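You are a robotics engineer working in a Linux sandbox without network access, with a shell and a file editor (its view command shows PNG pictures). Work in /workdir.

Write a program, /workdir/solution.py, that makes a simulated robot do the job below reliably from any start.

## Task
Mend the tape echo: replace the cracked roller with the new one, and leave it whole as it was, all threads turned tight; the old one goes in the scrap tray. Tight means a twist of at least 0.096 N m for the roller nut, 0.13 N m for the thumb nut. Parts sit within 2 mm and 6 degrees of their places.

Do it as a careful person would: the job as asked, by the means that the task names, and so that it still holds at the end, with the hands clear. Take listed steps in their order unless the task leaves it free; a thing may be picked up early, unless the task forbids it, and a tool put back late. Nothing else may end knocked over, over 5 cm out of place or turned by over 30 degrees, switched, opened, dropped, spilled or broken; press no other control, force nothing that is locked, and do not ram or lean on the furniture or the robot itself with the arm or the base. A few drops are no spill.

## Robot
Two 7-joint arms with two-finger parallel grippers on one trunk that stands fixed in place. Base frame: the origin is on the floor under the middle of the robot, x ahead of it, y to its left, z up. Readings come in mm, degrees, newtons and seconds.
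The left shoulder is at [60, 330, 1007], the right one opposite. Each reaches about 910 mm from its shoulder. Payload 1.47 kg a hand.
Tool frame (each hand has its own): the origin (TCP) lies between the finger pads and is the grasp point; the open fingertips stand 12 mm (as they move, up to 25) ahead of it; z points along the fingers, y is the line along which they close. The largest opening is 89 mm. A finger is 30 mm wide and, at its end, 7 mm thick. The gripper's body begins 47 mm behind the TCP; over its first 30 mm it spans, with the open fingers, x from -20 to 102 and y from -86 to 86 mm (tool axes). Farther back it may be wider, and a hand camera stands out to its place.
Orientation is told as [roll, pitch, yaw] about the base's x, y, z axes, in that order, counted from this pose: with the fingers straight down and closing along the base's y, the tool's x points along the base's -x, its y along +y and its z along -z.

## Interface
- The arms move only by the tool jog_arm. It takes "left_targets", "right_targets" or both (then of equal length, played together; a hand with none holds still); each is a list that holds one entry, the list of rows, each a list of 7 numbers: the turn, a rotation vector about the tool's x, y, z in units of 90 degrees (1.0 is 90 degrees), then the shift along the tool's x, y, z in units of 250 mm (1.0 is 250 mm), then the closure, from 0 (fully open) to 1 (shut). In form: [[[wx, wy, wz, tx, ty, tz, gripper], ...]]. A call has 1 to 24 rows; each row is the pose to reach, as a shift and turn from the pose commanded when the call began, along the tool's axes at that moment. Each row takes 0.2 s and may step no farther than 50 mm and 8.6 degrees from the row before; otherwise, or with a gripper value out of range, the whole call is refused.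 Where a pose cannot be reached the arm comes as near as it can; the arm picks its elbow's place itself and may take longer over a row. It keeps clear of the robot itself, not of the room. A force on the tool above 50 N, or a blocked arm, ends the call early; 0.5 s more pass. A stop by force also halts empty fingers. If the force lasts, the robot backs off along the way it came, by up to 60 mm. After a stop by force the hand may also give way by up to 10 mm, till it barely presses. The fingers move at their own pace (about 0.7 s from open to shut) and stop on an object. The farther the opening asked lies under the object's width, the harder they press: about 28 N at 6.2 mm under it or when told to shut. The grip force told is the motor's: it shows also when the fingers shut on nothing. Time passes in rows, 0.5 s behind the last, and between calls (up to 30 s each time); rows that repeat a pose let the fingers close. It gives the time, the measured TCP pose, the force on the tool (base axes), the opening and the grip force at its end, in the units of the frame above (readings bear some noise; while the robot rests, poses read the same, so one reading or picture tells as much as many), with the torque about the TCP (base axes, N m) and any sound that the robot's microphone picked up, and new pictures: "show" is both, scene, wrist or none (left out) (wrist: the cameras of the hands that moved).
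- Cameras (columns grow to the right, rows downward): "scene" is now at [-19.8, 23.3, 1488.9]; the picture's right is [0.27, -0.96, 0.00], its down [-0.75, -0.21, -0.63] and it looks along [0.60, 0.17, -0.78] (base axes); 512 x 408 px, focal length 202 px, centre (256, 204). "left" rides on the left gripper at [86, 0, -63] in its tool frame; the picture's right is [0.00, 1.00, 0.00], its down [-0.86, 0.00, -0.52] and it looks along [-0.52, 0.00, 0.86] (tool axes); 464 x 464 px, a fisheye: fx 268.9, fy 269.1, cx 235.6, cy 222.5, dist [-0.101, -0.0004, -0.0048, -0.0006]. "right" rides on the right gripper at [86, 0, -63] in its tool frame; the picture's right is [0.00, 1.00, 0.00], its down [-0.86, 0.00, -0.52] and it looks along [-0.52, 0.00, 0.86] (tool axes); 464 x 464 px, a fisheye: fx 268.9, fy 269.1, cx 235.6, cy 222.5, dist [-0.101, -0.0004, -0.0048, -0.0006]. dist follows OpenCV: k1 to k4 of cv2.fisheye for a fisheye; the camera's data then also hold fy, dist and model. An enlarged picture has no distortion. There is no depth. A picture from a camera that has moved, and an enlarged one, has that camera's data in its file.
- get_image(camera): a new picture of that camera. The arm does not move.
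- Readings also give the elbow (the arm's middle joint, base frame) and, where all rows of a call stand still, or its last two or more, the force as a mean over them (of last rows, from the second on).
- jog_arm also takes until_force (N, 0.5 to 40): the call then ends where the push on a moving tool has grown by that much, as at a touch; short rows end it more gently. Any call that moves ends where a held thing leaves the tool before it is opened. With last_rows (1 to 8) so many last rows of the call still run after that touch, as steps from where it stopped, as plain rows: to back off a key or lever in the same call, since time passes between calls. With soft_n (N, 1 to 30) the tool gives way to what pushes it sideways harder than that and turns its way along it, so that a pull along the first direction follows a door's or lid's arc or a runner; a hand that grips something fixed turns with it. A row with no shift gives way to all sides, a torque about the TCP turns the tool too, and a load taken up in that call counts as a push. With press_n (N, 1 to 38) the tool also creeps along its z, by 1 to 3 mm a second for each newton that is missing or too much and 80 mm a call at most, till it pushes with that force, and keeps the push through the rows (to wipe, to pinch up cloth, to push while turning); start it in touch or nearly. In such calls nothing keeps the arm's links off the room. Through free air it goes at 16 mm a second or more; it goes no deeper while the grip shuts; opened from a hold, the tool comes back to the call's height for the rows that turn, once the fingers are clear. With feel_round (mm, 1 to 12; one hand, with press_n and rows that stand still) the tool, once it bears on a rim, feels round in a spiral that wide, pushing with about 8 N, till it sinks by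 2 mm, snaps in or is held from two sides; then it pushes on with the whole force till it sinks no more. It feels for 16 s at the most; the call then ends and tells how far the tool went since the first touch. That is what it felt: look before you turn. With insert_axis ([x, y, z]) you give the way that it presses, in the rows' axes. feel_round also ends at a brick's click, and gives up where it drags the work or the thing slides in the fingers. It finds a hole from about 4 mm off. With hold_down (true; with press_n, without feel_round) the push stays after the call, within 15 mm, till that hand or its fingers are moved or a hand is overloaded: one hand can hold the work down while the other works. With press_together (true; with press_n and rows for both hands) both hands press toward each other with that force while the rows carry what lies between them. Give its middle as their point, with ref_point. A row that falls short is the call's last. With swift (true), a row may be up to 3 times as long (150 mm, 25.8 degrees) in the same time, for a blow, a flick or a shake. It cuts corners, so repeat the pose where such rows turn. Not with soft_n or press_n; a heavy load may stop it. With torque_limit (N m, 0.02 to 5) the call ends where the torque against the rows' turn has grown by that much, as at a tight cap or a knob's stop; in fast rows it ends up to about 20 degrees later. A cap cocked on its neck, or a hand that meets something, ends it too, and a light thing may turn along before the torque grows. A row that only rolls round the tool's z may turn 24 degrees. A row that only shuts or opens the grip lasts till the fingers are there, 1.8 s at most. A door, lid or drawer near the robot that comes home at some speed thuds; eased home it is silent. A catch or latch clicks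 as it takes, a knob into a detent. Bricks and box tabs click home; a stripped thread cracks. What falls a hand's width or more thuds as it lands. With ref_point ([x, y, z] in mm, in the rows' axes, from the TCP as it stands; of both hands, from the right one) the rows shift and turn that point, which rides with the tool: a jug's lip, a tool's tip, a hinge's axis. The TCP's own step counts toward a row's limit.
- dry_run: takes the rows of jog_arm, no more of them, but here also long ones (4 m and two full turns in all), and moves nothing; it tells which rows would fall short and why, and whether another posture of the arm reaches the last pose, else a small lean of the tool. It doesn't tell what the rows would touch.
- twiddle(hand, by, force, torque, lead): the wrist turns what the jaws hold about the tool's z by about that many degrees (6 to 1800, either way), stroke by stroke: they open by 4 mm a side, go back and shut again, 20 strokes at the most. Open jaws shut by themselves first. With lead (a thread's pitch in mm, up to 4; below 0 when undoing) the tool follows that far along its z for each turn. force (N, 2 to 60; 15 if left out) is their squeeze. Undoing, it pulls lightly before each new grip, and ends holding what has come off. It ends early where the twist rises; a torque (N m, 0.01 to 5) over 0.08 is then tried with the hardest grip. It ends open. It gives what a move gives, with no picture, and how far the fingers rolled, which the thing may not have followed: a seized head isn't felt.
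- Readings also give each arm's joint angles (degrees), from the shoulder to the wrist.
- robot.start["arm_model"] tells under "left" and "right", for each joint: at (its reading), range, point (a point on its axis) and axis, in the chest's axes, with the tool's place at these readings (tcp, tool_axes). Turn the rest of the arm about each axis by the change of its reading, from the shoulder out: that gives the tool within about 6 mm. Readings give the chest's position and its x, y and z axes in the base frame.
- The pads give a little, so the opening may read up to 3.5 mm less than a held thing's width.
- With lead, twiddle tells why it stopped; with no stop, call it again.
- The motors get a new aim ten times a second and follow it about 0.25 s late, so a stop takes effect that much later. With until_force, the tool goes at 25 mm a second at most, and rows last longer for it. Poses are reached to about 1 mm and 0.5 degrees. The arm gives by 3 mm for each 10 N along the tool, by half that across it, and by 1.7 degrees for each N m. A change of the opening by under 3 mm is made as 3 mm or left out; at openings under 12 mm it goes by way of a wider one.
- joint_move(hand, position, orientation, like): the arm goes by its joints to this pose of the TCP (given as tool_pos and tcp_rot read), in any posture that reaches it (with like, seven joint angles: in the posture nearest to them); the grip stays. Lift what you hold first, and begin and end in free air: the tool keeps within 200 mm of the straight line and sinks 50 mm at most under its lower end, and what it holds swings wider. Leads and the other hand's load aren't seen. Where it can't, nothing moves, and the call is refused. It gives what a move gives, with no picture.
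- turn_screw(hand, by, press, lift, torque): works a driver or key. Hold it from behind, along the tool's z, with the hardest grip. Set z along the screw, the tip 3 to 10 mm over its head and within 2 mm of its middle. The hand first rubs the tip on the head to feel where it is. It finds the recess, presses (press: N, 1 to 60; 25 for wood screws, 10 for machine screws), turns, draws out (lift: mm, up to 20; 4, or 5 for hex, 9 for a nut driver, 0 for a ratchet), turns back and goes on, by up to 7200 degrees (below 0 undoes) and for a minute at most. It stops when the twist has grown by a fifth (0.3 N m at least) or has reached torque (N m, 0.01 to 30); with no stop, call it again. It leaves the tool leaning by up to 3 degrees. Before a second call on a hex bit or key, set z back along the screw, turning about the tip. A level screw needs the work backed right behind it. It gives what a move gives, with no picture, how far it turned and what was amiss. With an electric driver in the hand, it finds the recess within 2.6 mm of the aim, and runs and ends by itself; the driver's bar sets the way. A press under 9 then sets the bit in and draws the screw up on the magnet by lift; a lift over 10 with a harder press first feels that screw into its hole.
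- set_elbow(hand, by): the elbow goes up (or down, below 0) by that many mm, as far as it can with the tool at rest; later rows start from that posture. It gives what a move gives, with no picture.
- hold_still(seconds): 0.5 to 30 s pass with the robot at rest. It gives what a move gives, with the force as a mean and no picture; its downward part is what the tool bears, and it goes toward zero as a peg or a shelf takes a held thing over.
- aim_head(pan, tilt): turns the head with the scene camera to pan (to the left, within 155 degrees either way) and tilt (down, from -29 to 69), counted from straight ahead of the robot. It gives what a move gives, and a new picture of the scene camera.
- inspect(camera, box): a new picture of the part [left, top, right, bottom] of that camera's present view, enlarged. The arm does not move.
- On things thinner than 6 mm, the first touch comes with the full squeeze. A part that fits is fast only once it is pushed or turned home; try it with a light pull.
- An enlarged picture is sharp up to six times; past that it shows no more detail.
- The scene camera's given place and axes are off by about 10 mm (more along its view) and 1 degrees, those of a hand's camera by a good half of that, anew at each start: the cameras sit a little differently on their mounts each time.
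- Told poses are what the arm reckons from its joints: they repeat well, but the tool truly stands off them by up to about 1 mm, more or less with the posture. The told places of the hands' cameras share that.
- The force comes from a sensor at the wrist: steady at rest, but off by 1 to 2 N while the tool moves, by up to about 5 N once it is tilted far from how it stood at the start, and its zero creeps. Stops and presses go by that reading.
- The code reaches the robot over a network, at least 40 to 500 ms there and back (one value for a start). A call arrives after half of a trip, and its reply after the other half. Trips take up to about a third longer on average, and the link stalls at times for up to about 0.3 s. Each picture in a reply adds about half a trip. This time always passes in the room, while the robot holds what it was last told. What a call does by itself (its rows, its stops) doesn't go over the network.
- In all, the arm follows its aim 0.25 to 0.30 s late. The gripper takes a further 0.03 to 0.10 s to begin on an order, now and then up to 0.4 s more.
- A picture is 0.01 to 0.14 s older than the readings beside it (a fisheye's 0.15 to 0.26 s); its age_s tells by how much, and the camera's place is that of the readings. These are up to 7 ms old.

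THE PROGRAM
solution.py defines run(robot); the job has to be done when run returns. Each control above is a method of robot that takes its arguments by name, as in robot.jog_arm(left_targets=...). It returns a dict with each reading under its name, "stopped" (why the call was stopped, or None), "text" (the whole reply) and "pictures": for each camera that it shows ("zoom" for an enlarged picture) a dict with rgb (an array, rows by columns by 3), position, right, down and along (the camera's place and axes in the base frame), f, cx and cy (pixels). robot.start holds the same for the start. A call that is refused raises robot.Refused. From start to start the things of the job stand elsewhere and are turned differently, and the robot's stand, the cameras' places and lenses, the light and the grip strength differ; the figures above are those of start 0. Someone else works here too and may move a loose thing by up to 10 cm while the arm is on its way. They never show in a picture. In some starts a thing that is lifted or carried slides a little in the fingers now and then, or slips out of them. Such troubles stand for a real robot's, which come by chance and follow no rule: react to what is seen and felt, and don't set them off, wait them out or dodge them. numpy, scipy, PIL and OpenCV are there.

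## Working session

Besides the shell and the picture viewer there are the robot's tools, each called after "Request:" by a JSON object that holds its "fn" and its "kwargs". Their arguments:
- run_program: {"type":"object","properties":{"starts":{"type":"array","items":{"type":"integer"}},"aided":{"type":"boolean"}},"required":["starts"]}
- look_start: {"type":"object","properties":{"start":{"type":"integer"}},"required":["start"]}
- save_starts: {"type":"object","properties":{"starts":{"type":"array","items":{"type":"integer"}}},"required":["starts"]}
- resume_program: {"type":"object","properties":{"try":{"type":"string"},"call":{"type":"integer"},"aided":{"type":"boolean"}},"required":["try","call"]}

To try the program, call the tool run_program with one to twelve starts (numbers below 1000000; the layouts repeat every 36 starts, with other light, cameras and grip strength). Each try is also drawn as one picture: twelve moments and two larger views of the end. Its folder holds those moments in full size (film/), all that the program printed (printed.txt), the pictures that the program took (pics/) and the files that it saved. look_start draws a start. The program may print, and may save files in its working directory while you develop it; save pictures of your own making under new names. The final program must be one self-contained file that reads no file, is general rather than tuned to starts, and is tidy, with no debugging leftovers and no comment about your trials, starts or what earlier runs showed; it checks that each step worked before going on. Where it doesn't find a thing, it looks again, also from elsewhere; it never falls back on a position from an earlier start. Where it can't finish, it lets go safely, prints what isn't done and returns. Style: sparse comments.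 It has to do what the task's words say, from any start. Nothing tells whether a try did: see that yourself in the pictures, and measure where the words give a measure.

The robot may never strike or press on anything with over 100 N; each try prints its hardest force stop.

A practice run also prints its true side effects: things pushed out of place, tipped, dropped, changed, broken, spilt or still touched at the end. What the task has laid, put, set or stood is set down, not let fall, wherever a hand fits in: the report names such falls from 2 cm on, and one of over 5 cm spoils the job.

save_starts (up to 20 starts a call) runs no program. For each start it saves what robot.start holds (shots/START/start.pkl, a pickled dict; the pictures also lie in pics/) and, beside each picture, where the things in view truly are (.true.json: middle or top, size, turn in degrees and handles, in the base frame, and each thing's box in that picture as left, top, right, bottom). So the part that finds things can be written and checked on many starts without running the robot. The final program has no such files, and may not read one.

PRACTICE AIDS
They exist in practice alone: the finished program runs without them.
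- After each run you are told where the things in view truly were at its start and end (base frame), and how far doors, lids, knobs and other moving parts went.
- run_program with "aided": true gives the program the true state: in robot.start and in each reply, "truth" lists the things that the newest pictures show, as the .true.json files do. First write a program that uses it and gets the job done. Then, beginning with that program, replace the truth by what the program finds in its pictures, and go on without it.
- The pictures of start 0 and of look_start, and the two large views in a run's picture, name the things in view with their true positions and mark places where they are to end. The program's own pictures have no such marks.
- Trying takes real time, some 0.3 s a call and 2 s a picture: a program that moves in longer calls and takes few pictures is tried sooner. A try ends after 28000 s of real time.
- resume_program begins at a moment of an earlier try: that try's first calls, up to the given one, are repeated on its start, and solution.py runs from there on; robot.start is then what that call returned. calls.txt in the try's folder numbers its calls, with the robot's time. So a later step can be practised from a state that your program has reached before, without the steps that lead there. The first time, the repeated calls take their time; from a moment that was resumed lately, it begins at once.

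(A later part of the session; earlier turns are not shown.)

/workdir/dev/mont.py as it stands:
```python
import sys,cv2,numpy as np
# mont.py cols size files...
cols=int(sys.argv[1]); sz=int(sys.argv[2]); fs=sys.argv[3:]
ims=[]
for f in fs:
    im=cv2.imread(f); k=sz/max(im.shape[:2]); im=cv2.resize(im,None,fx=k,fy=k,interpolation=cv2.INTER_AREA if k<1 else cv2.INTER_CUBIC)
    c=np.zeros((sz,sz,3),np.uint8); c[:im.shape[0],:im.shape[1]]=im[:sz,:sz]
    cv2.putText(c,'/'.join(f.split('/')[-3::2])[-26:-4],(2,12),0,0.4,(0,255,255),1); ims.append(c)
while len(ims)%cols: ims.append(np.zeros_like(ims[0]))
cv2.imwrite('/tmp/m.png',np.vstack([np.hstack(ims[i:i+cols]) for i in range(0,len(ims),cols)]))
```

```bash
cd /workdir; cat src/00_head.py src/05_parts.py src/10_view.py src/20_find.py
```

```text
"""Mend the tape echo: swap its cracked pinch roller for the new one and put it together again."""
from dataclasses import dataclass

import cv2
import numpy as np
from scipy.ndimage import gaussian_filter1d, maximum_filter
from scipy.optimize import least_squares
from scipy.spatial.transform import Rotation

UP = np.array([0.0, 0.0, 1.0])
DOWN = np.diag([-1.0, 1.0, -1.0])

# The echo's own frame lies on the table midway between the two studs, x to its back, y to its left (mm).
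DECK, COVER_TOP, STUD_TIP, SPINDLE_TIP = 58.0, 99.0, 107.0, 89.2
STUD_Y, SPINDLE_Y = 75.0, -25.0
# Boxes as x from, x to, y from, y to, top.
BODY = (-60, 150, -150, 150, DECK)
CHAMBER = (62, 135, -102, 102, 73)
FITTINGS = ((-78, -60, -60, 60, 45), (17, 26, -105, 105, 76), (3, 18, 8, 63, 72), (-6, 6, 69, 81, STUD_TIP),
            (-6, 6, -81, -69, STUD_TIP), (-4, 4, -29, -21, SPINDLE_TIP))
TRAY_HALF, TRAY_FLOOR, TRAY_RIM = 75.0, 4.0, 25.0
CARRY = 126.0
TRIES = 5


class Trouble(Exception):
    """A step has not worked out."""


def turn_z(yaw):
    return Rotation.from_euler("z", yaw, degrees=True).as_matrix()


def apart(a, b):
    return float(np.hypot(a[0] - b[0], a[1] - b[1]))


def level(place, z):
    return np.array([place[0], place[1], z], float)


def circle(radius, count=96, y=0.0):
    """Points and outward normals along a circle."""
    angles = np.arange(count) * 2 * np.pi / count
    ways = np.stack([np.cos(angles), np.sin(angles), 0 * angles], -1)
    return np.array([radius * ways + [0, y, 0], ways])


def rectangle(x0, x1, y0, y1, pitch):
    """Points and outward normals along a rectangle."""
    xs, ys = np.arange(x0 + pitch / 2, x1, pitch), np.arange(y0 + pitch / 2, y1, pitch)
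    edges = [((x, y, 0), (0, way, 0)) for y, way in ((y0, -1), (y1, 1)) for x in xs]
    edges += [((x, y, 0), (way, 0, 0)) for x, way in ((x0, -1), (x1, 1)) for y in ys]
    return np.array(edges, float).swapaxes(0, 1)


@dataclass(frozen=True, eq=False)
class Kind:
    width: float
    height: float
    edges: tuple            # the outlines on its top, the sharpest first
    face: float             # radius at which its colour is read
    warm: bool = False      # brass or orange rather than grey
    bite: float = 2.0       # height of the fingertips over its underside in a grip
    aside: float = 0.0      # how far off the fingers' middle it is held, to spare the tape
    length: float = 0.0     # if it is not round
    hollow: float = 0.0     # depth of the recess under its top
    twist: float = 0.0      # N m to which it is tightened


THUMB_NUT = Kind(24, 12, (circle(3.3), circle(11.1)), 7, twist=0.2)
ROLLER_NUT = Kind(21, 10, (circle(3.3), circle(9.9)), 6.5, warm=True, twist=0.15)
COLLAR = Kind(17, 8, (circle(8.3), circle(4.3)), 6)
OLD_ROLLER = Kind(27, 14, (circle(7.0), circle(13.0)), 10, warm=True, bite=7, aside=5)
NEW_ROLLER = Kind(27, 14, (circle(7.0), circle(13.0)), 10, bite=7, aside=5)
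COVER = Kind(56, 15, (rectangle(-27.7, 27.7, -91.4, 91.4, 2),), 18, bite=3, length=184, hollow=12)


@dataclass(eq=False)
class Part:
    name: str
    kind: Kind
    seat: np.ndarray        # places are those of the middle of the underside
    tip: float              # level of the end of the stud or spindle that it sits on
    place: np.ndarray
    yaw: float = 0.0
    fitted: bool = True
    lost: bool = False


def camera_axes(picture):
    return np.array([picture["right"], picture["down"], picture["along"]], float)


class View:
    """A picture with its camera; mount is the correction (turn in degrees, shift in mm, camera axes)."""

    def __init__(self, picture, mount=None):
        self.picture = picture
        self.rgb = np.ascontiguousarray(picture["rgb"], np.float32)
        told = camera_axes(picture)
        mount = np.zeros(6) if mount is None else mount
        self.axes = Rotation.from_rotvec(mount[:3], degrees=True).as_matrix().T @ told
        self.origin = np.array(picture["position"], float) + mount[3:] @ told
        self.focal = np.array([picture["f"], picture.get("fy", picture["f"])], float)
        self.centre = np.array([picture["cx"], picture["cy"]], float) - 0.5
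        self.bend = picture["dist"] if picture.get("model") == "fisheye" else None

    def project(self, points):
        v = (np.asarray(points, float) - self.origin) @ self.axes.T
        side = np.maximum(np.hypot(v[..., 0], v[..., 1]), 1e-9)
        angle = np.arctan2(side, v[..., 2])
        if self.bend is None:
            spread = np.tan(np.minimum(angle, 1.5))
        else:
            spread = angle * (1 + sum(k * angle ** (2 * i + 2) for i, k in enumerate(self.bend)))
            spread = np.where(angle < 1.02, spread, 10.0)
        return self.centre + self.focal * v[..., :2] * (spread / side)[..., None]

    def inside(self, pixels, margin=1):
        rows, cols = self.rgb.shape[:2]
        return np.all((pixels >= margin) & (pixels <= np.array([cols, rows]) - 1 - margin), -1)

    def sample(self, points):
        """Colours at points of the room, and which of them the picture shows."""
        pixels = self.project(points)
        grid = pixels.reshape(-1, pixels.shape[-2], 2).astype(np.float32)
        colours = cv2.remap(self.rgb, grid, None, cv2.INTER_LINEAR, borderMode=cv2.BORDER_REPLICATE)
        return colours.reshape(pixels.shape[:-1] + (3,)), self.inside(pixels)

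    def grain(self, point):
        """Millimetres per pixel at a point."""
        return np.linalg.norm(np.asarray(point) - self.origin) / self.focal[0]


def level_grid(centre, half, step):
    n = int(np.ceil(half / step))
    x, y = np.meshgrid(*[np.arange(-n, n + 1) * step] * 2, indexing="ij")
    return np.asarray(centre, float) + np.stack([x, y, 0 * x], -1)


def edge_field(colours, shown):
    """Edge strength, levelled off to 0..1, times the doubled angle of the edge's normal."""
    soft = cv2.GaussianBlur(np.sqrt(colours + 4), (0, 0), 1.1)
    gx, gy = np.gradient(soft, axis=(0, 1))
    field = ((gx + 1j * gy) ** 2).sum(-1)
    size = np.abs(field)
    floor = max(6 * np.median(size[shown]), 0.004) if shown.any() else 1.0
    return field / (size + floor) * cv2.erode(shown.astype(np.uint8), np.ones((5, 5), np.uint8))


def match_edges(field, offsets, normals):
    """Summed agreement of the field with a shape's edges (offsets in cells), for each cell as the shape's origin."""
    n = int(np.ceil(np.abs(offsets).max())) + 1
    kernel = np.zeros((2 * n + 1, 2 * n + 1), complex)
    cells = np.rint(offsets).astype(int) + n
    np.add.at(kernel, (cells[:, 0], cells[:, 1]), (normals[:, 0] + 1j * normals[:, 1]) ** 2)
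    return sum(cv2.filter2D(np.float32(f(field)), -1, np.float32(f(kernel)), borderType=cv2.BORDER_CONSTANT)
               for f in (np.real, np.imag))


def match_shape(view, layers, centre, half, step, yaws, count=1):
    """The best scores, places and yaws of a shape, given as (height, edges) layers over the level of centre."""
    size = max(np.linalg.norm(edges[0], axis=1).max() for _, edges in layers)
    total = sum(len(edges[0]) for _, edges in layers)
    grid = level_grid(centre, half + size + 3 * step, step)
    fields = [edge_field(*view.sample(grid + height * UP)) for height, _ in layers]
    scores = np.array([sum(match_edges(field, points @ turn_z(yaw).T / step, normals @ turn_z(yaw).T)
                           for field, (_, (points, normals)) in zip(fields, layers)) / total for yaw in yaws])
    score = np.where(np.abs(grid - centre).max(-1) <= half, scores.max(0), -1)
    peaks = score == maximum_filter(score, 2 * int(4 / step) + 3)
    order = np.argsort(-score[peaks])[:count]
    return list(zip(score[peaks][order], grid[peaks][order], np.asarray(yaws, float)[scores.argmax(0)[peaks][order]]))


def edge_offsets(view, points, normals, band):
    """How far along its normal each point is from the picture's nearest strong edge, and how clear that is."""
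    step = max(0.04, 0.5 * view.grain(points.mean(0)))
    n = int(np.ceil(band / step)) + 3
    offsets = np.arange(-n, n + 1) * step
    colours, shown = view.sample(points[:, None] + normals[:, None] * offsets[:, None])
    slope = np.linalg.norm(gaussian_filter1d(colours, 1.5, axis=1, order=1, mode="nearest"), axis=-1)
    slope[~shown.all(1)] = 0
    k = 3 + (slope * np.exp(-0.5 * (offsets / band) ** 2))[:, 3:-3].argmax(1)
    a, b, c = (slope[np.arange(len(points)), k + i] for i in (-1, 0, 1))
    fine = np.clip(0.5 * (a - c) / np.minimum(a - 2 * b + c, -1e-6), -1, 1)
    return offsets[k] + step * fine, np.minimum(b / (0.5 * np.median(b) + 0.3), 1), step


def fit_edges(view, edges, place, yaw, slack):
    """Move a flat shape onto the picture's edges. Gives its shift (mm), turn (degrees) and swell (mm) as seven
    numbers, held back by their slack, and the share of its edges that agree."""
    change, hold = np.zeros(7), np.diag(0.04 / np.square(slack))
    for band in (1.0, 0.7, 0.5, 0.5):
        turn = Rotation.from_rotvec(change[3:6], degrees=True).as_matrix() @ turn_z(yaw)
        normals = edges[1] @ turn.T
        arms = edges[0] @ turn.T + change[6] * normals
        rays = place + change[:3] + arms - view.origin
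        offsets, clear, step = edge_offsets(view, view.origin + rays, normals, band)
        ways = normals - turn[:, 2] * ((normals * rays).sum(1) / (rays @ turn[:, 2]))[:, None]
        design = np.column_stack([ways, np.radians(np.cross(arms, ways)), np.ones(len(ways))])
        update = np.zeros(7)
        for spread in (band, 0.3, 0.2, 0.12, 0.12):
            weight = clear / (1 + ((offsets - design @ update) / max(spread, step)) ** 2) ** 2
            update = np.linalg.solve(design.T @ (design * weight[:, None]) + hold,
                                     design.T @ (weight * offsets) - hold @ change)
        change += update
    return change, weight.mean()


def match_echo(view, centre, half, rises, yaws, step):
    """Score, place and yaw of the closed tape echo."""
    top = np.hstack([rectangle(-28, 28, -92, 92, 6), circle(11.5, 12, STUD_Y), circle(11.5, 12, -STUD_Y)])
    layers = [(DECK, rectangle(-55, 145, -141, 141, 6)), (COVER_TOP + 4, top)]
    return max((match_shape(view, layers, centre + rise * UP, half, step, yaws)[0] for rise in rises),
               key=lambda found: found[0])


def refine_echo(view, centre, yaw):
    return match_echo(view, centre, 25, np.arange(-20, 21, 4), yaw + np.arange(-4, 4.1, 1), 2.5)


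def match_part(view, kind, place, yaw, half, count, swing=5):
    """The likeliest places and yaws of a part on the level of place, with their scores."""
    step = max(0.35, 0.8 * view.grain(place), (kind.length + half) / 250 if kind.length else 0)
    yaws = yaw + np.arange(-swing, swing + 0.1, 0.6 * step) if kind.length else [yaw]
    return match_shape(view, [(kind.height, np.hstack(kind.edges))], place, half, step, yaws, count)


def has_colour(view, kind, top):
    red, _, blue = np.median(view.sample(top + circle(kind.face, 24)[0])[0], 0)
    return ((red - blue) / (red + blue + 6) > 0.33) == kind.warm


def sight(view, kind, place, yaw, half):
    """The place and yaw of a part on the level of place and no farther from it than half, or None."""
    slack = (3, 3, 0.01, 0.01, 0.01, 2 if kind.length else 0.01, 0.5)
    for score, found, turned in match_part(view, kind, place, yaw, half, 3):
        top = found + kind.height * UP
        change, share = fit_edges(view, kind.edges[0], top, turned, slack)
        if score > 0.22 and share > 0.3 and abs(change[6]) < 0.6 and has_colour(view, kind, top):
            return level(found + change[:3], place[2]), turned + change[5]
    return None


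def find_tray(view, centre, half):
    """The middle of the red tray's floor, or None."""
    step = 3
    grid = level_grid(centre + 0.7 * TRAY_RIM * UP, half, step)
    colours, shown = view.sample(grid)
    red = shown & (colours[..., 0] > 2.1 * colours[..., 1:].max(-1) + 8)
    red = cv2.morphologyEx(red.astype(np.uint8), cv2.MORPH_OPEN, np.ones((3, 3), np.uint8))
    for contour in cv2.findContours(red, cv2.RETR_EXTERNAL, cv2.CHAIN_APPROX_SIMPLE)[0]:
        (col, row), sides, _ = cv2.minAreaRect(contour)
        if 70 < min(sides) * step and 100 < max(sides) * step < 2 * TRAY_HALF:
            return level(grid[round(row), round(col)], centre[2] + TRAY_FLOOR)
    return None


def table_colour(view, grid, sample):
    """Which cells show the same colour as most of the sample cells."""
    colours, shown = view.sample(grid)
    hue = np.log(cv2.blur(colours, (3, 3)) + 6)
    hue -= hue.mean(-1, keepdims=True)
    return shown & (np.linalg.norm(hue - np.median(hue[shown & sample], 0), axis=-1) < 0.2)


def fit_mount(sightings, top):
    """A hand camera's mount and the place of a mark at known height, from its pixel in several pictures."""
    def misfit(x):
        views = [View(picture, x[:6]) for picture, _ in sightings]
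        errors = [(view.project(level(x[6:], top[2])) - pixel) * view.grain(top)
                  for view, (_, pixel) in zip(views, sightings)]
        return np.concatenate(errors + [0.13 * x[:3], 0.016 * x[3:6]])

    fit = least_squares(misfit, np.r_[np.zeros(6), top[:2]], loss="soft_l1", f_scale=0.2)
    return fit.x[:6], level(fit.x[6:], top[2]), float(np.median(np.abs(fit.fun[:-6])))
```

```bash
cd /workdir; cat src/30_hand.py src/40_bench.py
```

```text
def fingertip(opening):
    """How far the fingertips stand ahead of the TCP."""
    return np.sqrt(56.9 ** 2 - (opening / 2 - 8) ** 2) - 31.65


def gripper_points(opening):
    """Points of the tool's frame that fill the undersides of fingers, knuckles, body and camera."""
    half = opening / 2
    slabs = ((-15, 15, half + 9, fingertip(opening)), (-15, 15, half + 15, 0), (-20, 20, half + 42, -15),
             (-20, 105, 86, -45), (-45, 135, 86, -75))
    return np.array([(x, y, z) for x0, x1, side, z in slabs
                     for x in np.linspace(x0, x1, 2 + (x1 - x0) // 12) for y in np.linspace(-side, side, 13)])


class Hand:
    """One arm. Its pose is the place of a working point, the turn about the upright (counted the way that
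    the wrist has room for) and a lean that lengthens its reach."""

    WRIST_REACH, WRIST_OUT, WRIST_UP = 645.0, 76.0, 247.0
    REST_TURN, REST_JOINTS = 40, [0, -3, 0, 115, 0, 68, -140]

    def __init__(self, robot, side):
        self.robot, self.side, self.reply = robot, side, robot.start
        self.sign = 1 if side == "left" else -1
        joint = np.array(robot.start["arm_model"][side]["point"][0])
        self.shoulder = np.array(robot.start["chest position"]) + joint @ np.array(robot.start["chest axes"])
        self.rest_place = self.shoulder + [460, 0, 0]
        self.lens = robot.start["pictures"][side]
        tcp, axes = self.measured()
        self.eye = camera_axes(self.lens) @ (self.lens["position"] - tcp)
        self.lens_pose = tcp, axes
        self.mount = np.zeros(6)
        self.point = np.zeros(3)
        self.closure = 0.0
        self.load = None
        self.settled = True
        self.pose = self.measured_pose()

    def read(self, name):
        return self.reply[f"{self.side}_{name}"]

    def measured(self):
        turn = Rotation.from_euler("xyz", self.read("tcp_rot"), degrees=True).as_matrix()
        return np.array(self.read("tool_pos"), float), turn @ DOWN

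    def measured_pose(self):
        tcp, axes = self.measured()
        tilt = np.cross(axes[:, 2], UP)
        lean = np.degrees(tilt / np.sinc(np.arcsin(np.linalg.norm(tilt)) / np.pi))
        upright = Rotation.from_rotvec(-lean, degrees=True).as_matrix() @ axes @ DOWN
        turn = self.sign * np.degrees(np.arctan2(upright[1, 0], upright[0, 0]))
        turn += 360 * round((self.read("joint angles")[6] + 160 - turn) / 360)
        return np.r_[tcp, turn, lean]

    def attitude(self, turn, lean):
        return Rotation.from_rotvec(lean, degrees=True).as_matrix() @ turn_z(self.sign * turn) @ DOWN

    @property
    def turn(self):
        return self.pose[3]

    @property
    def lean(self):
        return self.pose[4:]

    @property
    def place(self):
        return self.pose[:3] + self.attitude(self.turn, self.lean) @ self.point

    @property
    def actual(self):
        tcp, axes = self.measured()
        return tcp + axes @ self.point

    def lean_for(self, place, turn):
        """The least lean with which the working point gets to place."""
        away = place - self.attitude(turn, np.zeros(3)) @ (self.point * [1, 1, 0]) - self.shoulder
        angles = np.radians(np.arange(0, 45, 0.25))
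        length = self.WRIST_UP + self.point[2]
        out = np.hypot(*away[:2]) - self.WRIST_OUT * np.cos(angles) - length * np.sin(angles)
        up = away[2] + length * np.cos(angles) - self.WRIST_OUT * np.sin(angles)
        angle = angles[np.maximum(np.hypot(out, up), self.WRIST_REACH).argmin()]
        return np.degrees(angle) * np.cross(away, UP) / np.hypot(*away[:2])

    def take(self, reply):
        self.reply, self.settled = reply, False
        if self.load and not self.holds(self.load):
            self.pose = self.measured_pose()
            raise Trouble(f"the {self.load.name} has slipped out of the fingers")

    def jog(self, rows, **options):
        self.take(self.robot.jog_arm(**{f"{self.side}_targets": [np.array(rows).tolist()]}, **options))

    def settle(self):
        """Let the arm come to rest, and draw the commanded pose toward the measured one."""
        if not self.settled:
            self.take(self.robot.hold_still(seconds=0.5))
            miss = self.measured_pose() - self.pose
            self.pose = self.pose + miss * (1 if np.abs(miss).max() > 1 else 0.35)
            self.settled = True

    def go(self, place=None, turn=None, lean=None, step=40.0, hold=0, **guard):
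        """Move the working point in a straight line; tells whether a guard has ended the move."""
        place = self.place if place is None else place
        turn = self.turn if turn is None else turn
        begin = np.r_[self.place, self.turn, self.lean]
        way = np.r_[place, turn, self.lean_for(place, turn) if lean is None else lean] - begin
        count = int(max(np.linalg.norm(way[:3]) / step, (abs(way[3]) + np.linalg.norm(way[4:])) / 8)) + 1
        shares = np.minimum(np.arange(1, count + hold + 1) / count, 1)

        def pose_at(share):
            pose = begin + share * way
            return np.r_[pose[:3] - self.attitude(pose[3], pose[4:]) @ self.point, pose[3:]]

        for stretch in np.array_split(shares, (len(shares) + 20) // 21):
            self.jog([self.row(pose_at(share)) for share in stretch], **guard)
            stopped, self.pose = self.reply["stopped"], pose_at(stretch[-1])
            miss = np.linalg.norm(self.measured()[0] - self.pose[:3])
            if stopped and "until_force" in guard:
                self.pose = pose_at((self.actual - begin[:3]) @ way[:3] / (way[:3] @ way[:3]))
            elif stopped or miss > 3 or "press_n" in guard:
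                self.pose = self.measured_pose()
            if not guard and (stopped or miss > 15):
                raise Trouble(f"the {self.side} hand did not get where it should ({stopped or 'out of reach'})")
            if stopped:
                return True
        return False

    def row(self, pose):
        axes = self.attitude(self.turn, self.lean)
        turn = Rotation.from_matrix(axes.T @ self.attitude(pose[3], pose[4:])).as_rotvec(degrees=True)
        return [*turn / 90, *(pose[:3] - self.pose[:3]) @ axes / 250, self.closure]

    def straighten(self):
        """Bring the elbow back over the arm's line once it has wandered off."""
        joints = self.read("joint angles")
        if abs(joints[2]) > 30 and joints[1] > 15:
            self.take(self.robot.set_elbow(hand=self.side, by=150))

    def rest(self):
        orientation = [0, 0, self.sign * self.REST_TURN]
        self.take(self.robot.joint_move(hand=self.side, position=self.rest_place.tolist(), orientation=orientation,
                                        like=self.REST_JOINTS))
        self.pose = np.r_[self.rest_place, self.REST_TURN, 0, 0, 0]

    def fingers(self, opening):
        self.closure = float(np.clip(1 - opening / 89, 0, 1))
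        self.jog([[0] * 6 + [self.closure]] * 2)

    def holds(self, part):
        return self.read("finger_force") > 5 and abs(self.read("opening") - part.kind.width) < 4

    def twiddle(self, by, **options):
        self.take(self.robot.twiddle(hand=self.side, by=by, force=20, lead=float(np.sign(by)), **options))
        self.closure = 1.0 if self.read("finger_force") > 5 else 1 - self.read("opening") / 89
        self.pose = self.measured_pose()

    def view(self, picture):
        """The picture, with its camera set where the tool's own readings put it."""
        return View(dict(picture, position=self.measured()[0] + self.eye @ camera_axes(picture)), self.mount)

    def survey(self):
        self.settle()
        return self.view(self.robot.get_image(camera=self.side)["pictures"][self.side])

    def look(self, centre, half, length=0.0, yaw=0.0):
        """An enlarged picture of what lies within half of a point, or of a line of that length through it."""
        self.settle()
        (tcp, axes), (lens_tcp, lens_axes), lens = self.measured(), self.lens_pose, View(self.lens, self.mount)
        points = centre + np.vstack([circle(half, 12, y)[0] for y in (-length / 2, length / 2)]) @ turn_z(yaw).T
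        points = lens_tcp + (points - tcp) @ axes @ lens_axes.T
        ends = np.array(lens.rgb.shape[1::-1])
        pixels = np.clip(lens.project(points), 0, ends)
        size = int(np.clip(np.ptp(pixels, axis=0).max(), 78, 400))
        left, top = np.clip((pixels.min(0) + pixels.max(0) - size) / 2, 0, ends - size).astype(int).tolist()
        reply = self.robot.inspect(camera=self.side, box=[left, top, left + size, top + size])
        return self.view(reply["pictures"]["zoom"])


class Bench:
    """What is known of the echo and the table, and the looking that keeps it true."""

    def __init__(self, robot):
        self.robot = robot
        self.hands = [Hand(robot, "left"), Hand(robot, "right")]
        self.busy = None
        self.origin, self.yaw = None, 0.0
        self.parts, self.tray = [], None
        self.grid = self.bare = None

    def at(self, x, y, z):
        return self.origin + turn_z(self.yaw) @ [x, y, z]

    def local(self, points):
        return (points - self.origin) @ turn_z(self.yaw)

    def use(self, hand):
        if self.busy not in (None, hand):
            self.rest(self.busy)
        self.busy = hand
        return hand

    def nearest(self, place):
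        return min(self.hands, key=lambda hand: apart(hand.shoulder, place))

    def rise(self, hand):
        if hand.place[2] < self.origin[2] + CARRY - 2:
            hand.go(level(hand.place, self.origin[2] + CARRY), step=25)

    def over(self, hand, place, turn, height=CARRY):
        self.rise(hand)
        hand.go(level(place, self.origin[2] + height), turn, step=30, hold=1)

    def rest(self, hand):
        self.over(hand, hand.shoulder + [350, 0, 0], 25, 260)

    def boxes(self, but=None):
        """Everything that stands on the table, as boxes in the echo's frame."""
        boxes = [BODY, CHAMBER, *FITTINGS]
        things = [(self.tray - TRAY_FLOOR * UP, TRAY_HALF, TRAY_RIM)] if self.tray is not None else []
        for part in self.parts:
            if part is not but and not part.lost:
                half = max(0, part.kind.length - part.kind.width) / 2
                things += [(part.place + turn_z(part.yaw) @ [0, y, 0], part.kind.width / 2, part.kind.height)
                           for y in np.linspace(-half, half, 1 + int(half / 16))]
        for place, half, height in things:
            x, y, z = self.local(place)
            boxes.append((x - half, x + half, y - half, y + half, z + height))
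        return np.array(boxes)

    def gaps(self, points, but=None):
        """Distance of each point from the nearest thing on the table."""
        boxes, (x, y, z) = self.boxes(but), np.moveaxis(self.local(points)[..., None], -2, 0)
        dx, dy = np.maximum(boxes[:, 0] - x, x - boxes[:, 1]), np.maximum(boxes[:, 2] - y, y - boxes[:, 3])
        return np.linalg.norm(np.maximum([dx, dy, z - boxes[:, 4]], 0), axis=0).min(-1)

    def support(self, place):
        """The height over the table at which a loose thing would lie there."""
        x, y, _ = self.local(place)
        tops = [top for x0, x1, y0, y1, top in (BODY, CHAMBER) if x0 < x < x1 and y0 < y < y1]
        if self.tray is not None and np.all(np.abs(self.local(self.tray)[:2] - (x, y)) < (44, 59)):
            tops.append(TRAY_FLOOR)
        for part in self.parts:
            offset = np.abs((place - part.place) @ turn_z(part.yaw))
            if not part.lost and offset[0] < part.kind.width / 2 and offset[1] < part.kind.length / 2:
                tops.append(part.place[2] + part.kind.height - self.origin[2])
        return max(tops, default=0.0)

    def find_echo(self):
        ahead = np.mean([hand.shoulder for hand in self.hands], 0) + [640, 0, -260]
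        views = [View(hand.lens) for hand in self.hands]
        for side in (0, 150, -150, None):
            found = []
            for view in views:
                _, place, yaw = match_echo(view, ahead, 350, np.arange(-90, 91, 15), np.arange(-42, 43, 3), 5)
                found.append(refine_echo(view, place, yaw))
            for _, place, yaw in sorted(found, key=lambda guess: -guess[0]):
                if self.confirm_echo(place, yaw):
                    return
            if side is not None:
                hand = self.nearest(ahead + [0, side, 0])
                hand.go(ahead + [-130, side, 330], 15, hold=1)
                views = [hand.survey()]
                hand.go(hand.shoulder + [350, 0, 50], 25)
        raise Trouble("the tape echo is nowhere to be seen")

    def confirm_echo(self, place, yaw):
        for hand in self.hands:
            hand.go(hand.shoulder + [350, 0, 50], 25)
        hand = self.use(self.nearest(place))
        hand.go(place + [-40, 0, 280], 15, hold=1)
        score, self.origin, self.yaw = refine_echo(hand.survey(), place, yaw)
        return score > 0.4

    def calibrate(self, hand):
        """Find how the hand's camera sits, from a thumb nut that is touched and then seen from several sides."""
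        self.use(hand)
        top = self.at(0, hand.sign * STUD_Y, COVER_TOP + THUMB_NUT.height)
        hand.point = np.array([0, 0, fingertip(8)])
        self.over(hand, top - [30, 0, 0], 20, top[2] - self.origin[2] + 55)
        top = sight(hand.look(top, 38), THUMB_NUT, top, 22)
        if top is None:
            raise Trouble("a thumb nut is not to be seen")
        hand.fingers(8)
        hand.go(top + 20 * UP)
        if not hand.go(top - 20 * UP, step=1.6, until_force=2.5):
            raise Trouble("a thumb nut is not to be felt")
        top[2] = hand.actual[2] - THUMB_NUT.width / 2 * np.radians(np.linalg.norm(hand.lean))
        hand.go(top + 16 * UP)
        hand.fingers(70)
        sightings = []
        for turn, far in ((20, 1), (20, 0), (80, 0), (140, 0), (200, 0), (200, 1), (110, 1)):
            hand.go(top + [-30 * far, 0, 16 + 40 * far], turn, hold=1)
            view = hand.look(top, 28)
            seen = sight(view, THUMB_NUT, top, 14)
            if seen is not None:
                sightings.append((view.picture, view.project(seen)))
        if len(sightings) < 5:
            raise Trouble("a thumb nut is not to be seen from all sides")
        mount, top, misfit = fit_mount(sightings, top)
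        if misfit > 0.3:
            raise Trouble(f"the {hand.side} camera's pictures do not agree")
        hand.mount = mount
        self.origin = top - turn_z(self.yaw) @ [0, hand.sign * STUD_Y, COVER_TOP + THUMB_NUT.height]

    def measure_echo(self):
        """The echo's frame as the hand that will move the cover sees it."""
        hand = self.use(self.nearest(self.origin))
        self.over(hand, self.origin, 90 + hand.sign * self.yaw, CARRY + 20)
        tops = [self.at(0, y, COVER_TOP + THUMB_NUT.height) for y in (-STUD_Y, STUD_Y)]
        right, left = (sight(hand.look(top, 26), THUMB_NUT, top, 12) for top in tops)
        if right is None or left is None or abs(apart(left, right) - 2 * STUD_Y) > 2:
            raise Trouble("the thumb nuts are not where they belong")
        self.origin = level((left + right) / 2, self.origin[2])
        self.yaw = np.degrees(np.arctan2(right[0] - left[0], left[1] - right[1]))

    def map_table(self, roller):
        """Note where the table is bare, where the tray stands and where the new roller seems to be."""
        self.grid = level_grid(self.origin, 520, 5)
        self.bare = np.zeros(self.grid.shape[:2], bool)
        gaps, best = self.gaps(self.grid), 0.0
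        for hand in sorted(self.hands, key=lambda hand: hand is not self.busy):
            self.use(hand).fingers(89)
            self.over(hand, self.at(-60, hand.sign * 260, 0), 20, 220)
            view = hand.survey()
            self.bare |= table_colour(view, self.grid, (gaps > 15) & (gaps < 80))
            if self.tray is None:
                self.tray = find_tray(view, self.origin, 520)
            top = level(hand.place + [50, 0, 0], self.origin[2] + roller.kind.height)
            for score, place in match_rings(view, roller.kind, top, 260, 12):
                if score > best and self.support(place) == 0:
                    best, roller.place, roller.lost = score, level(place, self.origin[2]), False

    def measure(self, hand, part, half=14):
        """Correct the part's place from close pictures; false if it is not there."""
        seen = [sight(hand.look(hole, half + max(part.kind.rings) + 3), part.kind, hole, half)
                for hole in part.holes(part.place, part.yaw)]
        if any(hole is None for hole in seen) or abs(apart(seen[0], seen[-1]) - np.ptp(part.kind.holes)) > 3:
            return False
        part.place = np.mean(seen, 0) - part.kind.height * UP
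        if len(seen) > 1:
            part.yaw = np.degrees(np.arctan2(seen[0][0] - seen[1][0], seen[1][1] - seen[0][1]))
        return True

    def gauge(self, hand, part):
        """How high the part sits over its seat; None unless it is on its stud or spindle."""
        rises = []
        for hole in part.holes(part.seat, self.yaw):
            view = hand.look(hole + 4 * UP, max(part.kind.rings) + 12)
            slant = (hole - view.origin)[:2]
            for rise in np.arange(0, part.tip - part.seat[2] - part.kind.hollow + 3, 3):
                seen = sight(view, part.kind, hole + rise * UP, 3)
                if seen is not None:
                    ray = seen - view.origin
                    seen = view.origin + ray * (slant @ ray[:2]) / (ray[:2] @ ray[:2])
                    steep = np.hypot(*slant) < 40
                    if steep or apart(seen, hole) < 1.8:
                        rises.append(rise if steep else seen[2] - hole[2])
                        break
            else:
                return None
        return max(rises, key=abs)

    def guesses(self, view, part, centre):
        """Places and yaws at which the part seems to lie near centre, on whatever is under it."""
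        spots = level_grid(centre, 90, 15).reshape(-1, 3)
        found = []
        for height in {self.support(spot) for spot in spots}:
            top = level(centre, self.origin[2] + height + part.kind.height)
            if part.kind.length:
                x, y = part.kind.width / 2, part.kind.length / 2
                shape = join(outline(-x, x, -y, y, 4), *[circle(0, y, part.kind.rings[0], 12) for y in part.kind.holes])
                matches = [match_shape(view, [(0, *shape)], top, 90, 2, self.yaw + np.arange(-88, 89, 2))]
            else:
                matches = [(*match, 0.0) for match in match_rings(view, part.kind, top, 90, 4)]
            others = [other for other in self.parts if other is not part and not other.lost and not other.kind.length]
            found += [(score, place - part.kind.height * UP, yaw) for score, place, yaw in matches
                      if score > 0.25 and abs(self.support(place) - height) < 1
                      and all(apart(place, other.place) > 10 for other in others)]
        return [guess[1:] for guess in sorted(found, key=lambda guess: -guess[0])[:3]]

    def search(self, part):
        """Look for a part that has been moved or has fallen, outward from where it was last."""
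        last = part.place
        part.fitted, part.lost = False, True
        if part.tip and apart(last, part.seat) < 15:
            hand = self.use(self.nearest(part.seat))
            hand.fingers(70)
            self.over(hand, part.seat, 90 + hand.sign * self.yaw)
            rise = self.gauge(hand, part)
            if rise is not None:
                part.place, part.yaw, part.fitted, part.lost = part.seat + rise * UP, self.yaw, True, False
                return
        tiles = [self.at(x, y, 0) for x in (-90, 40, 170) for y in np.arange(-520, 521, 130)]
        for centre in [last] + sorted(tiles, key=lambda tile: apart(tile, last)):
            hand = self.use(self.nearest(centre))
            hand.fingers(89)
            self.over(hand, level([min(centre[0] + 30, self.origin[0] + 40), centre[1]], 0), 20, 200)
            view = hand.look(level(centre, self.origin[2] + self.support(centre)), 110 + part.kind.length / 2)
            for part.place, part.yaw in self.guesses(view, part, centre):
                if self.measure(hand, part, 8):
                    part.lost = False
                    return
        part.place = last
        raise Trouble(f"the {part.name} is nowhere to be seen")

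    def spot_tray(self, hand):
        """Bring the hand over the tray, wherever that stands now."""
        tiles = [self.at(-40, hand.sign * y, 0) for y in (280, 440, 150)]
        for centre in [self.tray, self.tray] * (self.tray is not None) + tiles:
            for _ in range(3):
                self.over(hand, centre, 20)
                seen = find_tray(hand.survey(), level(centre, self.origin[2]), 300)
                if seen is None:
                    break
                self.tray, moved, centre = seen, apart(seen, centre), seen
                if moved < 15:
                    return
        raise Trouble("the scrap tray is nowhere to be seen")

    def best_turn(self, hand, part, place, yaw, turns=None):
        """The turn of the hand that leaves the most room round a grip on the part at place, and that room."""
        if turns is None:
            turns = [hand.sign * yaw + turn for turn in (90, 270)] if part.kind.length else range(15, 300, 15)
        points = gripper_points(part.kind.width + 12) - hand.point
        rated = []
        for turn in turns:
            lean = hand.lean_for(place, turn)
            axes = hand.attitude(turn, lean)
            room = min(self.gaps(place + points @ axes.T, part).min(), 20)
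            rated.append((room - 0.02 * turn - abs(lean @ axes[:, 0]), turn, room))
        return max(rated)[1:]

    def free_spot(self, hand, part, hands):
        """A bare place near the hand at which to lay the part, within easy reach of the given hands."""
        free = self.bare & (self.gaps(self.grid, part) > 8)
        room = cv2.distanceTransform(free.astype(np.uint8), cv2.DIST_L2, 5) * 5
        half = max(part.kind.holes)
        shifts = [np.rint(turn_z(self.yaw)[:2, 1] * y / 5).astype(int) for y in np.linspace(-half, half, 5)]
        room = np.min([np.roll(room, shift, (0, 1)) for shift in shifts], 0) - part.kind.width / 2
        usable = (room > 20) & (self.local(self.grid)[..., 0] < 40)
        for other in hands:
            reach = np.linalg.norm((self.grid - other.shoulder)[..., :2], axis=-1)
            usable &= (reach > 400) & (reach < 680)
        cost = np.linalg.norm((self.grid - hand.place)[..., :2], axis=-1) - 4 * np.minimum(room, 40)
        for place in self.grid[usable][np.argsort(cost[usable])][:600:4]:
            turn, gap = self.best_turn(hand, part, place, self.yaw)
            if gap > 10:
                return place, turn
        raise Trouble(f"there is no room to lay the {part.name} down")
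```

```bash
cd /workdir; cat src/50_job.py dev/harness.py dev/build.sh dev/rep.py
```

```text
def grip_point(kind):
    """Where the middle of a gripped part's underside lies in the tool's frame."""
    return np.array([kind.aside, 0, fingertip(kind.width) + kind.bite])


class Job(Bench):
    """The handling of the parts. A step raises Trouble where it fails, and can then be begun again."""

    def prepare(self):
        self.find_echo()
        for hand in sorted(self.hands, key=lambda hand: hand is not self.busy):
            self.persist(self.calibrate, hand)
        self.persist(self.measure_echo)

        def fitted(name, kind, y, z, tip):
            return Part(name, kind, self.at(0, y, z), self.origin[2] + tip, self.at(0, y, z), self.yaw)

        self.parts = [fitted("left thumb nut", THUMB_NUT, STUD_Y, COVER_TOP, STUD_TIP),
                      fitted("right thumb nut", THUMB_NUT, -STUD_Y, COVER_TOP, STUD_TIP),
                      fitted("head cover", COVER, 0, COVER_TOP - COVER.height, STUD_TIP),
                      fitted("roller nut", ROLLER_NUT, SPINDLE_Y, 82, SPINDLE_TIP),
                      fitted("spacer collar", COLLAR, SPINDLE_Y, 74, SPINDLE_TIP),
                      fitted("cracked roller", OLD_ROLLER, SPINDLE_Y, 60, SPINDLE_TIP),
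                      fitted("new roller", NEW_ROLLER, SPINDLE_Y, 60, SPINDLE_TIP)]
        roller = self.parts[-1]
        roller.fitted, roller.lost = False, True
        self.map_table(roller)
        if roller.lost or not self.approach(self.use(self.nearest(roller.place)), roller):
            self.search(roller)

    def persist(self, step, *arguments):
        for left in reversed(range(TRIES)):
            try:
                return step(*arguments)
            except Trouble as trouble:
                print(f"Trouble: {trouble}.")
                self.recover()
                if not left:
                    raise

    def recover(self):
        """Empty the working hand and lift it clear."""
        hand = self.busy
        part = hand.load
        try:
            if part:
                hand.go(hold=3)
                self.park(hand, part)
        except Trouble:
            if not hand.holds(part):
                part.place, part.fitted, part.lost, hand.load = hand.place, False, True, None
        if not hand.load:
            hand.fingers(max(hand.read("opening"), part.kind.width + 12 if part else 36))
            self.rise(hand)

    def seat_turn(self, hand, part):
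        """The turn at which the fingers go in beside the tape, or across the cover."""
        return hand.sign * self.yaw + (90 if part.kind.length else 180)

    def approach(self, hand, part):
        """Bring the open hand over the part; false if it is not there."""
        hand.point = grip_point(part.kind)
        self.rise(hand)
        hand.fingers(part.kind.width + 12)
        if part.fitted:
            self.over(hand, part.place, self.seat_turn(hand, part), max(CARRY, self.local(part.place)[2] + 35))
        else:
            self.over(hand, part.place, self.best_turn(hand, part, part.place, part.yaw)[0])
        return self.measure(hand, part)

    def grasp(self, hand, part, turn):
        """Lower the open fingers round the part and shut them."""
        lean = hand.lean_for(part.place + 35 * UP, turn)
        hand.go(part.place + 35 * UP, turn, lean, hold=1)
        if not self.measure(hand, part, 6):
            part.lost = True
            raise Trouble(f"the {part.name} is no longer where it was")
        if part.kind.length:
            turn += (hand.sign * part.yaw + 90 - turn + 90) % 180 - 90
        lean = hand.lean_for(part.place, turn)
        sunk = 15 * np.sin(np.radians(np.linalg.norm(lean))) + 2 - part.kind.bite
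        place = part.place + max(0, sunk) * UP
        hand.go(place + (part.kind.height + 3) * UP, turn, lean)
        if hand.go(place, lean=lean, step=4, until_force=8):
            hand.go(place + 35 * UP)
            raise Trouble(f"the fingers have met something at the {part.name}")
        hand.fingers(0)
        if not hand.holds(part):
            hand.fingers(part.kind.width + 12)
            part.lost = True
            raise Trouble(f"the fingers have missed the {part.name}")

    def note_grip(self, hand, part):
        """Note how the part lies in the fingers while it still rests on what is under it."""
        hand.load = part
        self.measure(hand, part, 3)
        tcp, axes = hand.measured()
        hand.point = (part.place - tcp) @ axes
        self.slant = hand.lean @ axes
        self.twist = part.yaw - hand.sign * hand.turn
        self.held = self.in_hand(hand, part)

    def in_hand(self, hand, part):
        """Each hole of the held part as it seems in the tool's frame, and the seeming size of the rings."""
        tcp, axes = hand.measured()
        seen = []
        for hole in part.holes(tcp + axes @ hand.point, self.twist + hand.sign * hand.turn):
            view = hand.look(hole, max(part.kind.rings) + 8)
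            place = sight(view, part.kind, hole, 7)
            if place is None:
                return None
            size = trace_circle(view, place, max(part.kind.rings), 0.6)[1]
            seen.append(((place - tcp) @ axes, size, (view.origin - tcp) @ axes))
        return seen

    def check_grip(self, hand, part):
        """Allow for a slide in the fingers."""
        seen = self.in_hand(hand, part)
        if seen is None or self.held is None:
            raise Trouble(f"the {part.name} does not lie straight in the fingers")
        (was, size, eye), (now, new_size, _) = self.held[0], seen[0]
        slides = [np.linalg.norm(a[0] - b[0]) for a, b in zip(self.held, seen)]
        if max(slides) > 0.5:
            if part.kind.length and max(slides) > 1.5:
                raise Trouble(f"the {part.name} has slid in the fingers")
            if not part.kind.length:
                hand.point = hand.point + eye + (now - eye) * size / new_size - was
                self.held = self.in_hand(hand, part)

    def pick(self, part, hand=None):
        """Take up a loose part."""
        if part.lost or not self.approach(self.use(hand or self.nearest(part.place)), part):
            self.search(part)
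            raise Trouble(f"the {part.name} has been found in another place")
        hand = self.busy
        turn, room = self.best_turn(hand, part, part.place, part.yaw)
        if room < 1:
            raise Trouble(f"the fingers have no room beside the {part.name}")
        self.over(hand, part.place, turn)
        self.grasp(hand, part, turn)
        self.note_grip(hand, part)
        hand.go(hand.place + 15 * UP, step=8)
        return hand

    def set_down(self, hand, part, place, turn):
        lean = hand.attitude(turn, np.zeros(3)) @ self.slant
        if part.kind.length:
            turn += (hand.sign * (self.yaw - self.twist) - turn + 90) % 180 - 90
        self.over(hand, place, turn)
        hand.go(place + 30 * UP, lean=lean, step=25)
        landed = (hand.go(place + 6 * UP, lean=lean, step=5, until_force=5)
                  or hand.go(place - 6 * UP, lean=lean, step=1.6, until_force=3))
        if not landed or hand.actual[2] > place[2] + 7:
            self.bare &= np.linalg.norm((self.grid - place)[..., :2], axis=-1) > 30
            raise Trouble(f"the {part.name} has not come to stand")
        part.place, part.yaw, part.fitted = level(hand.actual, place[2]), self.twist + hand.sign * hand.turn, False
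        self.release(hand, part)

    def release(self, hand, part):
        hand.load = None
        hand.fingers(part.kind.width + 12)
        hand.go(hand.place + 35 * UP, step=20, hold=1)

    def park(self, hand, part, hands=()):
        self.rise(hand)
        self.set_down(hand, part, *self.free_spot(hand, part, [hand, *hands]))
        part.lost = not self.measure(hand, part)

    def fetch(self, hand, part):
        """Get a loose part upright into the hand, by way of the table if it lies too far off for that."""
        for _ in range(2):
            if not part.lost and apart(hand.shoulder, part.place) < 700:
                break
            self.park(self.pick(part), part, [hand])
        self.pick(part, hand)

    def unscrew(self, hand, nut):
        for _ in range(6):
            hand.twiddle(-1800)
            if hand.holds(nut):
                hand.load = nut
                return
        raise Trouble(f"the {nut.name} does not come off")

    def lift_off(self, part):
        """Take a part off its stud or spindle."""
        hand = self.use(self.nearest(part.seat))
        if not self.approach(hand, part):
            part.lost = True
            raise Trouble(f"the {part.name} is not on its seat")
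        if part.kind.twist:
            for other in self.parts:
                if apart(other.seat, part.seat) < 1:
                    other.seat = level(part.place, other.seat[2])
        self.grasp(hand, part, self.seat_turn(hand, part))
        if part.kind.twist:
            self.slant, self.twist = np.zeros(3), 0.0
            self.unscrew(hand, part)
        else:
            self.note_grip(hand, part)
        if hand.go(level(hand.place, max(part.tip + 4, hand.place[2] + 2)), step=4, until_force=15):
            self.release(hand, part)
            part.lost = True
            raise Trouble(f"the {part.name} sticks")
        part.fitted = False
        return hand

    def take_off(self, part, *hands):
        if part.lost:
            self.search(part)
        if part.fitted:
            self.park(self.lift_off(part), part, hands)
        elif self.local(part.place)[2] > DECK / 2:
            self.park(self.pick(part), part, hands)
        if part.lost:
            raise Trouble(f"the {part.name} is not where it was laid")

    def discard(self, part):
        hand = self.nearest(self.at(0, 280, 0) if self.tray is None else self.tray)
        if part.lost:
            self.search(part)
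        if part.fitted and self.nearest(part.seat) is hand:
            self.lift_off(part)
        else:
            self.take_off(part, hand)
            self.fetch(hand, part)
        self.spot_tray(hand)
        self.set_down(hand, part, self.tray, 20)
        if not self.measure(hand, part):
            part.lost = True
            raise Trouble(f"the {part.name} is not in the tray")

    def insert(self, hand, part, turn):
        """Lower the held part over the end of its stud or spindle: to its seat, or a nut to its first thread."""
        entry = part.tip - part.kind.hollow
        goal = entry - 1.2 if part.kind.twist else part.seat[2]
        self.over(hand, part.seat, turn)
        hand.go(level(part.seat, entry + part.kind.hollow + 6), hold=1)
        self.check_grip(hand, part)
        hand.go(level(part.seat, entry + 3), step=10, hold=1)
        hand.go(level(hand.place + part.seat - hand.actual, goal - 3), step=1.6, until_force=4)
        for _ in range(3):
            if hand.actual[2] < goal + 0.7:
                return
            hand.go(hold=2, press_n=6, feel_round=3)
            if part.kind.twist:
                return
            hand.go(level(hand.place, goal - 3), step=1.6, until_force=6)
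        if hand.actual[2] > goal + 2:
            raise Trouble(f"the {part.name} does not go home")

    def start_thread(self, hand, nut):
        """Turn the nut on under a light push, and try it with a pull."""
        self.insert(hand, nut, 155 + 135 * hand.sign)
        hand.go(turn=155 - 135 * hand.sign, lean=np.zeros(3), press_n=4)
        if not hand.go(hand.place + 7 * UP, step=1.2, until_force=4):
            raise Trouble(f"the {nut.name} has not caught its thread")
        hand.go(hand.place - 0.7 * UP)

    def tighten(self, hand, nut):
        for _ in range(6):
            hand.twiddle(1800, torque=nut.kind.twist)
            if "twist" in (hand.reply["stopped"] or ""):
                hand.go(hand.place + 35 * UP, step=20, hold=1)
                return
        raise Trouble(f"the {nut.name} does not come tight")

    def put_on(self, part):
        hand = self.nearest(part.seat)
        if part.lost:
            self.search(part)
        if part.fitted and not part.kind.twist and part.place[2] > part.seat[2] + 1.5:
            self.park(self.lift_off(part), part)
        if not part.fitted:
            self.fetch(hand, part)
            if part.kind.twist:
                self.start_thread(hand, part)
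            else:
                turn = self.seat_turn(hand, part)
                if part.kind.length:
                    turn = hand.turn + hand.sign * (self.yaw - part.yaw)
                self.insert(hand, part, turn)
            part.place, part.yaw, part.fitted = level(part.seat, hand.actual[2]), self.yaw, True
            self.release(hand, part)
        if part.kind.twist:
            self.use(hand).point = grip_point(part.kind)
            self.grasp(hand, part, self.seat_turn(hand, part))
            self.tighten(hand, part)
        rise = self.gauge(self.use(hand), part)
        if rise is None or abs(rise) > 1.5:
            part.lost = True
            raise Trouble(f"the {part.name} is not on its seat")
        part.place = part.seat


def run(robot):
    job = Job(robot)
    todo = ["everything"]
    try:
        job.prepare()
        left_nut, right_nut, cover, roller_nut, collar, old, new = job.parts
        steps = [(f"taking off the {part.name}", job.take_off, part)
                 for part in (left_nut, right_nut, cover, roller_nut, collar)]
        steps.append((f"laying the {old.name} in the scrap tray", job.discard, old))
        steps += [(f"fitting the {part.name}", job.put_on, part)
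                  for part in (new, collar, roller_nut, cover, right_nut, left_nut)]
        todo = [name for name, _, _ in steps]
        for _, step, part in steps:
            job.persist(step, part)
            todo.pop(0)
    except (Trouble, robot.Refused) as trouble:
        print(f"Stopped: {trouble}. Not done: {', '.join(todo)}.")
    if job.busy:
        job.rest(job.busy)
    if not todo:
        print("The roller is replaced and the echo is closed.")


# ---------------- development harness (not part of the final program) ----------------
import pickle as _pickle, sys as _sys, time as _time, traceback as _tb, json as _json
np.set_printoptions(precision=2, suppress=True, linewidth=220)
_LOG = None
_STATE = {"n": 0, "truth": [], "t": 0}


def _log(*a):
    _LOG.write(" ".join(str(x) for x in a) + "\n"); _LOG.flush()


def _stack():
    f, names = _sys._getframe(2), []
    while f:
        n = f.f_code.co_name
        if n not in ("jog", "follow", "persist", "run", "_run", "<module>", "<genexpr>", "<listcomp>", "wrapped", "call") and f.f_code.co_filename == _stack.__code__.co_filename:
            names.append(n)
        f = f.f_back
    return "/".join(names[::-1][-4:])


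class _Proxy:
    def __init__(self, robot):
        self._r, self.start, self.Refused, self.replies = robot, robot.start, robot.Refused, []
        self._keep(robot.start)

    def _keep(self, r):
        d = dict(r); d["pictures"] = {k: {a: b for a, b in v.items() if a != "rgb"} for k, v in r.get("pictures", {}).items()}
        self.replies.append(d)

    def __getattr__(self, name):
        def call(**k):
            r = getattr(self._r, name)(**k)
            _STATE["n"] += 1; n = _STATE["n"]; self._keep(r)
            if r.get("pictures") and "truth" in r: _STATE["truth"] = r["truth"]
            _STATE["t"] = r.get("time_s", _STATE["t"])
            h = k.get("hand") or ("left" if "left_targets" in k else "right" if "right_targets" in k else None)
            if h:
                o = {a: b for a, b in k.items() if not a.endswith("targets") and a != "hand"}
                _log(n, "t%.0f" % r["time_s"], _stack(), h[0], o or "", "p", r[h + "_tool_pos"], r[h + "_tcp_rot"], "F", r[h + "_force"], "Mz", r[h + "_moment"][2], "op", r[h + "_opening"], r[h + "_finger_force"], "j7", r[h + "_joint angles"][6], "el", r[h + "_elbow"][1])
                for l in r["text"].split("\n"):
                    if l and not l.startswith(("left_", "right_", "chest", "head pan", "time_s", "stops so far", "left joints allow", "right joints allow")):
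                        _log("      >", l[:230].replace("the force on the tool changed by as much as was asked; the commanded pose now lies on the row's line, as far along as the tool got", "touch"))
            else:
                _log(n, _stack(), name, k.get("camera", ""))
            return r
        return call


_NAMES = {THUMB_NUT: "thumb nut", ROLLER_NUT: "roller nut", COLLAR: "spacer collar", OLD_ROLLER: "cracked roller", NEW_ROLLER: "new roller", COVER: "head cover"}
_SIGHTS = []
_sight = sight


def sight(view, kind, centre, half):
    r = _sight(view, kind, centre, half)
    ts = [t for t in _STATE["truth"] if t["name"] == _NAMES[kind]]
    t = min(ts, key=lambda t: apart(t["centre"], centre)) if ts else None
    m = match_rings(view, kind, centre, half, 1)
    info = ""
    if m:
        c, rad, share = trace_circle(view, m[0][1], kind.rings[0])
        col = np.median(view.sample(c + kind.face * spokes(24))[0], 0)
        info = "score %.2f r %.2f share %.2f warm %.2f" % (m[0][0], rad, share, (col[0] - col[2]) / (col[0] + col[2] + 6))
    _log("      sight", _NAMES[kind], np.array(centre), "->", None if r is None else r - centre, info, "| true", t and (t["centre"], t.get("tilt"), t.get("yaw")))
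    _SIGHTS.append(dict(n=_STATE["n"], name=_NAMES[kind], centre=np.array(centre), half=half, axes=view.axes, origin=view.origin, found=r, truth=t, stack=_stack()))
    return r


def _trace(cls, name):
    f = getattr(cls, name)

    def wrapped(self, *a, **k):
        r = f(self, *a, **k)
        extra = ""
        if name in ("calibrate",): extra = (a[0].mount, self.origin)
        if name in ("measure_echo", "confirm_echo"): extra = (self.origin, self.yaw)
        if name in ("note_grip", "check_grip"): extra = (a[0].point, self.held and [(x[0], round(x[1], 2)) for x in self.held])
        if name == "map_table": extra = (self.tray, a[0].place, a[0].lost)
        _log("   ==", name, [getattr(x, "name", "") for x in a], r if not isinstance(r, Hand) else "", extra)
        return r
    setattr(cls, name, wrapped)


for _n in ("calibrate", "measure_echo", "confirm_echo", "map_table", "gauge", "search", "free_spot"): _trace(Bench, _n)
for _n in ("note_grip", "check_grip", "take_off", "put_on", "discard"): _trace(Job, _n)
_run = run
_print = print


def print(*a):
    _log("!!", *a); _print("#%d t%.0f" % (_STATE["n"], _STATE["t"]), *a)


def run(robot):
    global _LOG
    _LOG = open("log.txt", "w")
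    proxy = _Proxy(robot); t0 = _time.time()
    try:
        _run(proxy)
    except Exception:
        print(_tb.format_exc()[-900:])
    finally:
        _pickle.dump(dict(replies=proxy.replies, sights=_SIGHTS), open("replies.pkl", "wb"))
        _print("calls", _STATE["n"], "sim", _STATE["t"], "real %.0f" % (_time.time() - t0))
#!/bin/bash
# build.sh dev|final [extra files]
cd /workdir; m=$1; shift
if [ "$m" = final ]; then cat src/*.py > solution.py; else cat src/*.py "$@" dev/harness.py > solution.py; fi
python3 -m py_compile solution.py && wc -l solution.py
import pickle,glob,os,sys,json,cv2,numpy as np
sys.path.insert(0,'/workdir/dev')
from vis import load
def table(run):
    """call number -> picture file"""
    d=pickle.load(open(f'/workdir/runs/{run}/replies.pkl','rb'))
    fs=[f for f in sorted(glob.glob(f'/workdir/runs/{run}/pics/*.png'),key=lambda f:int(os.path.basename(f).split('_')[0])) if not os.path.basename(f).startswith('000_')]
    ns=[i for i,r in enumerate(d['replies']) if i and r['pictures']]
    return d,dict(zip(ns,fs))
if __name__=='__main__':
    # rep.py cols size run:call ...
    fs=[]
    for a in sys.argv[3:]:
        run,ns=a.split(':'); t=table(run)[1]; fs+=[t[int(n)] for n in ns.split(',')]
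    os.system(f'python3 /workdir/dev/mont.py {sys.argv[1]} {sys.argv[2]} '+' '.join(fs))
```

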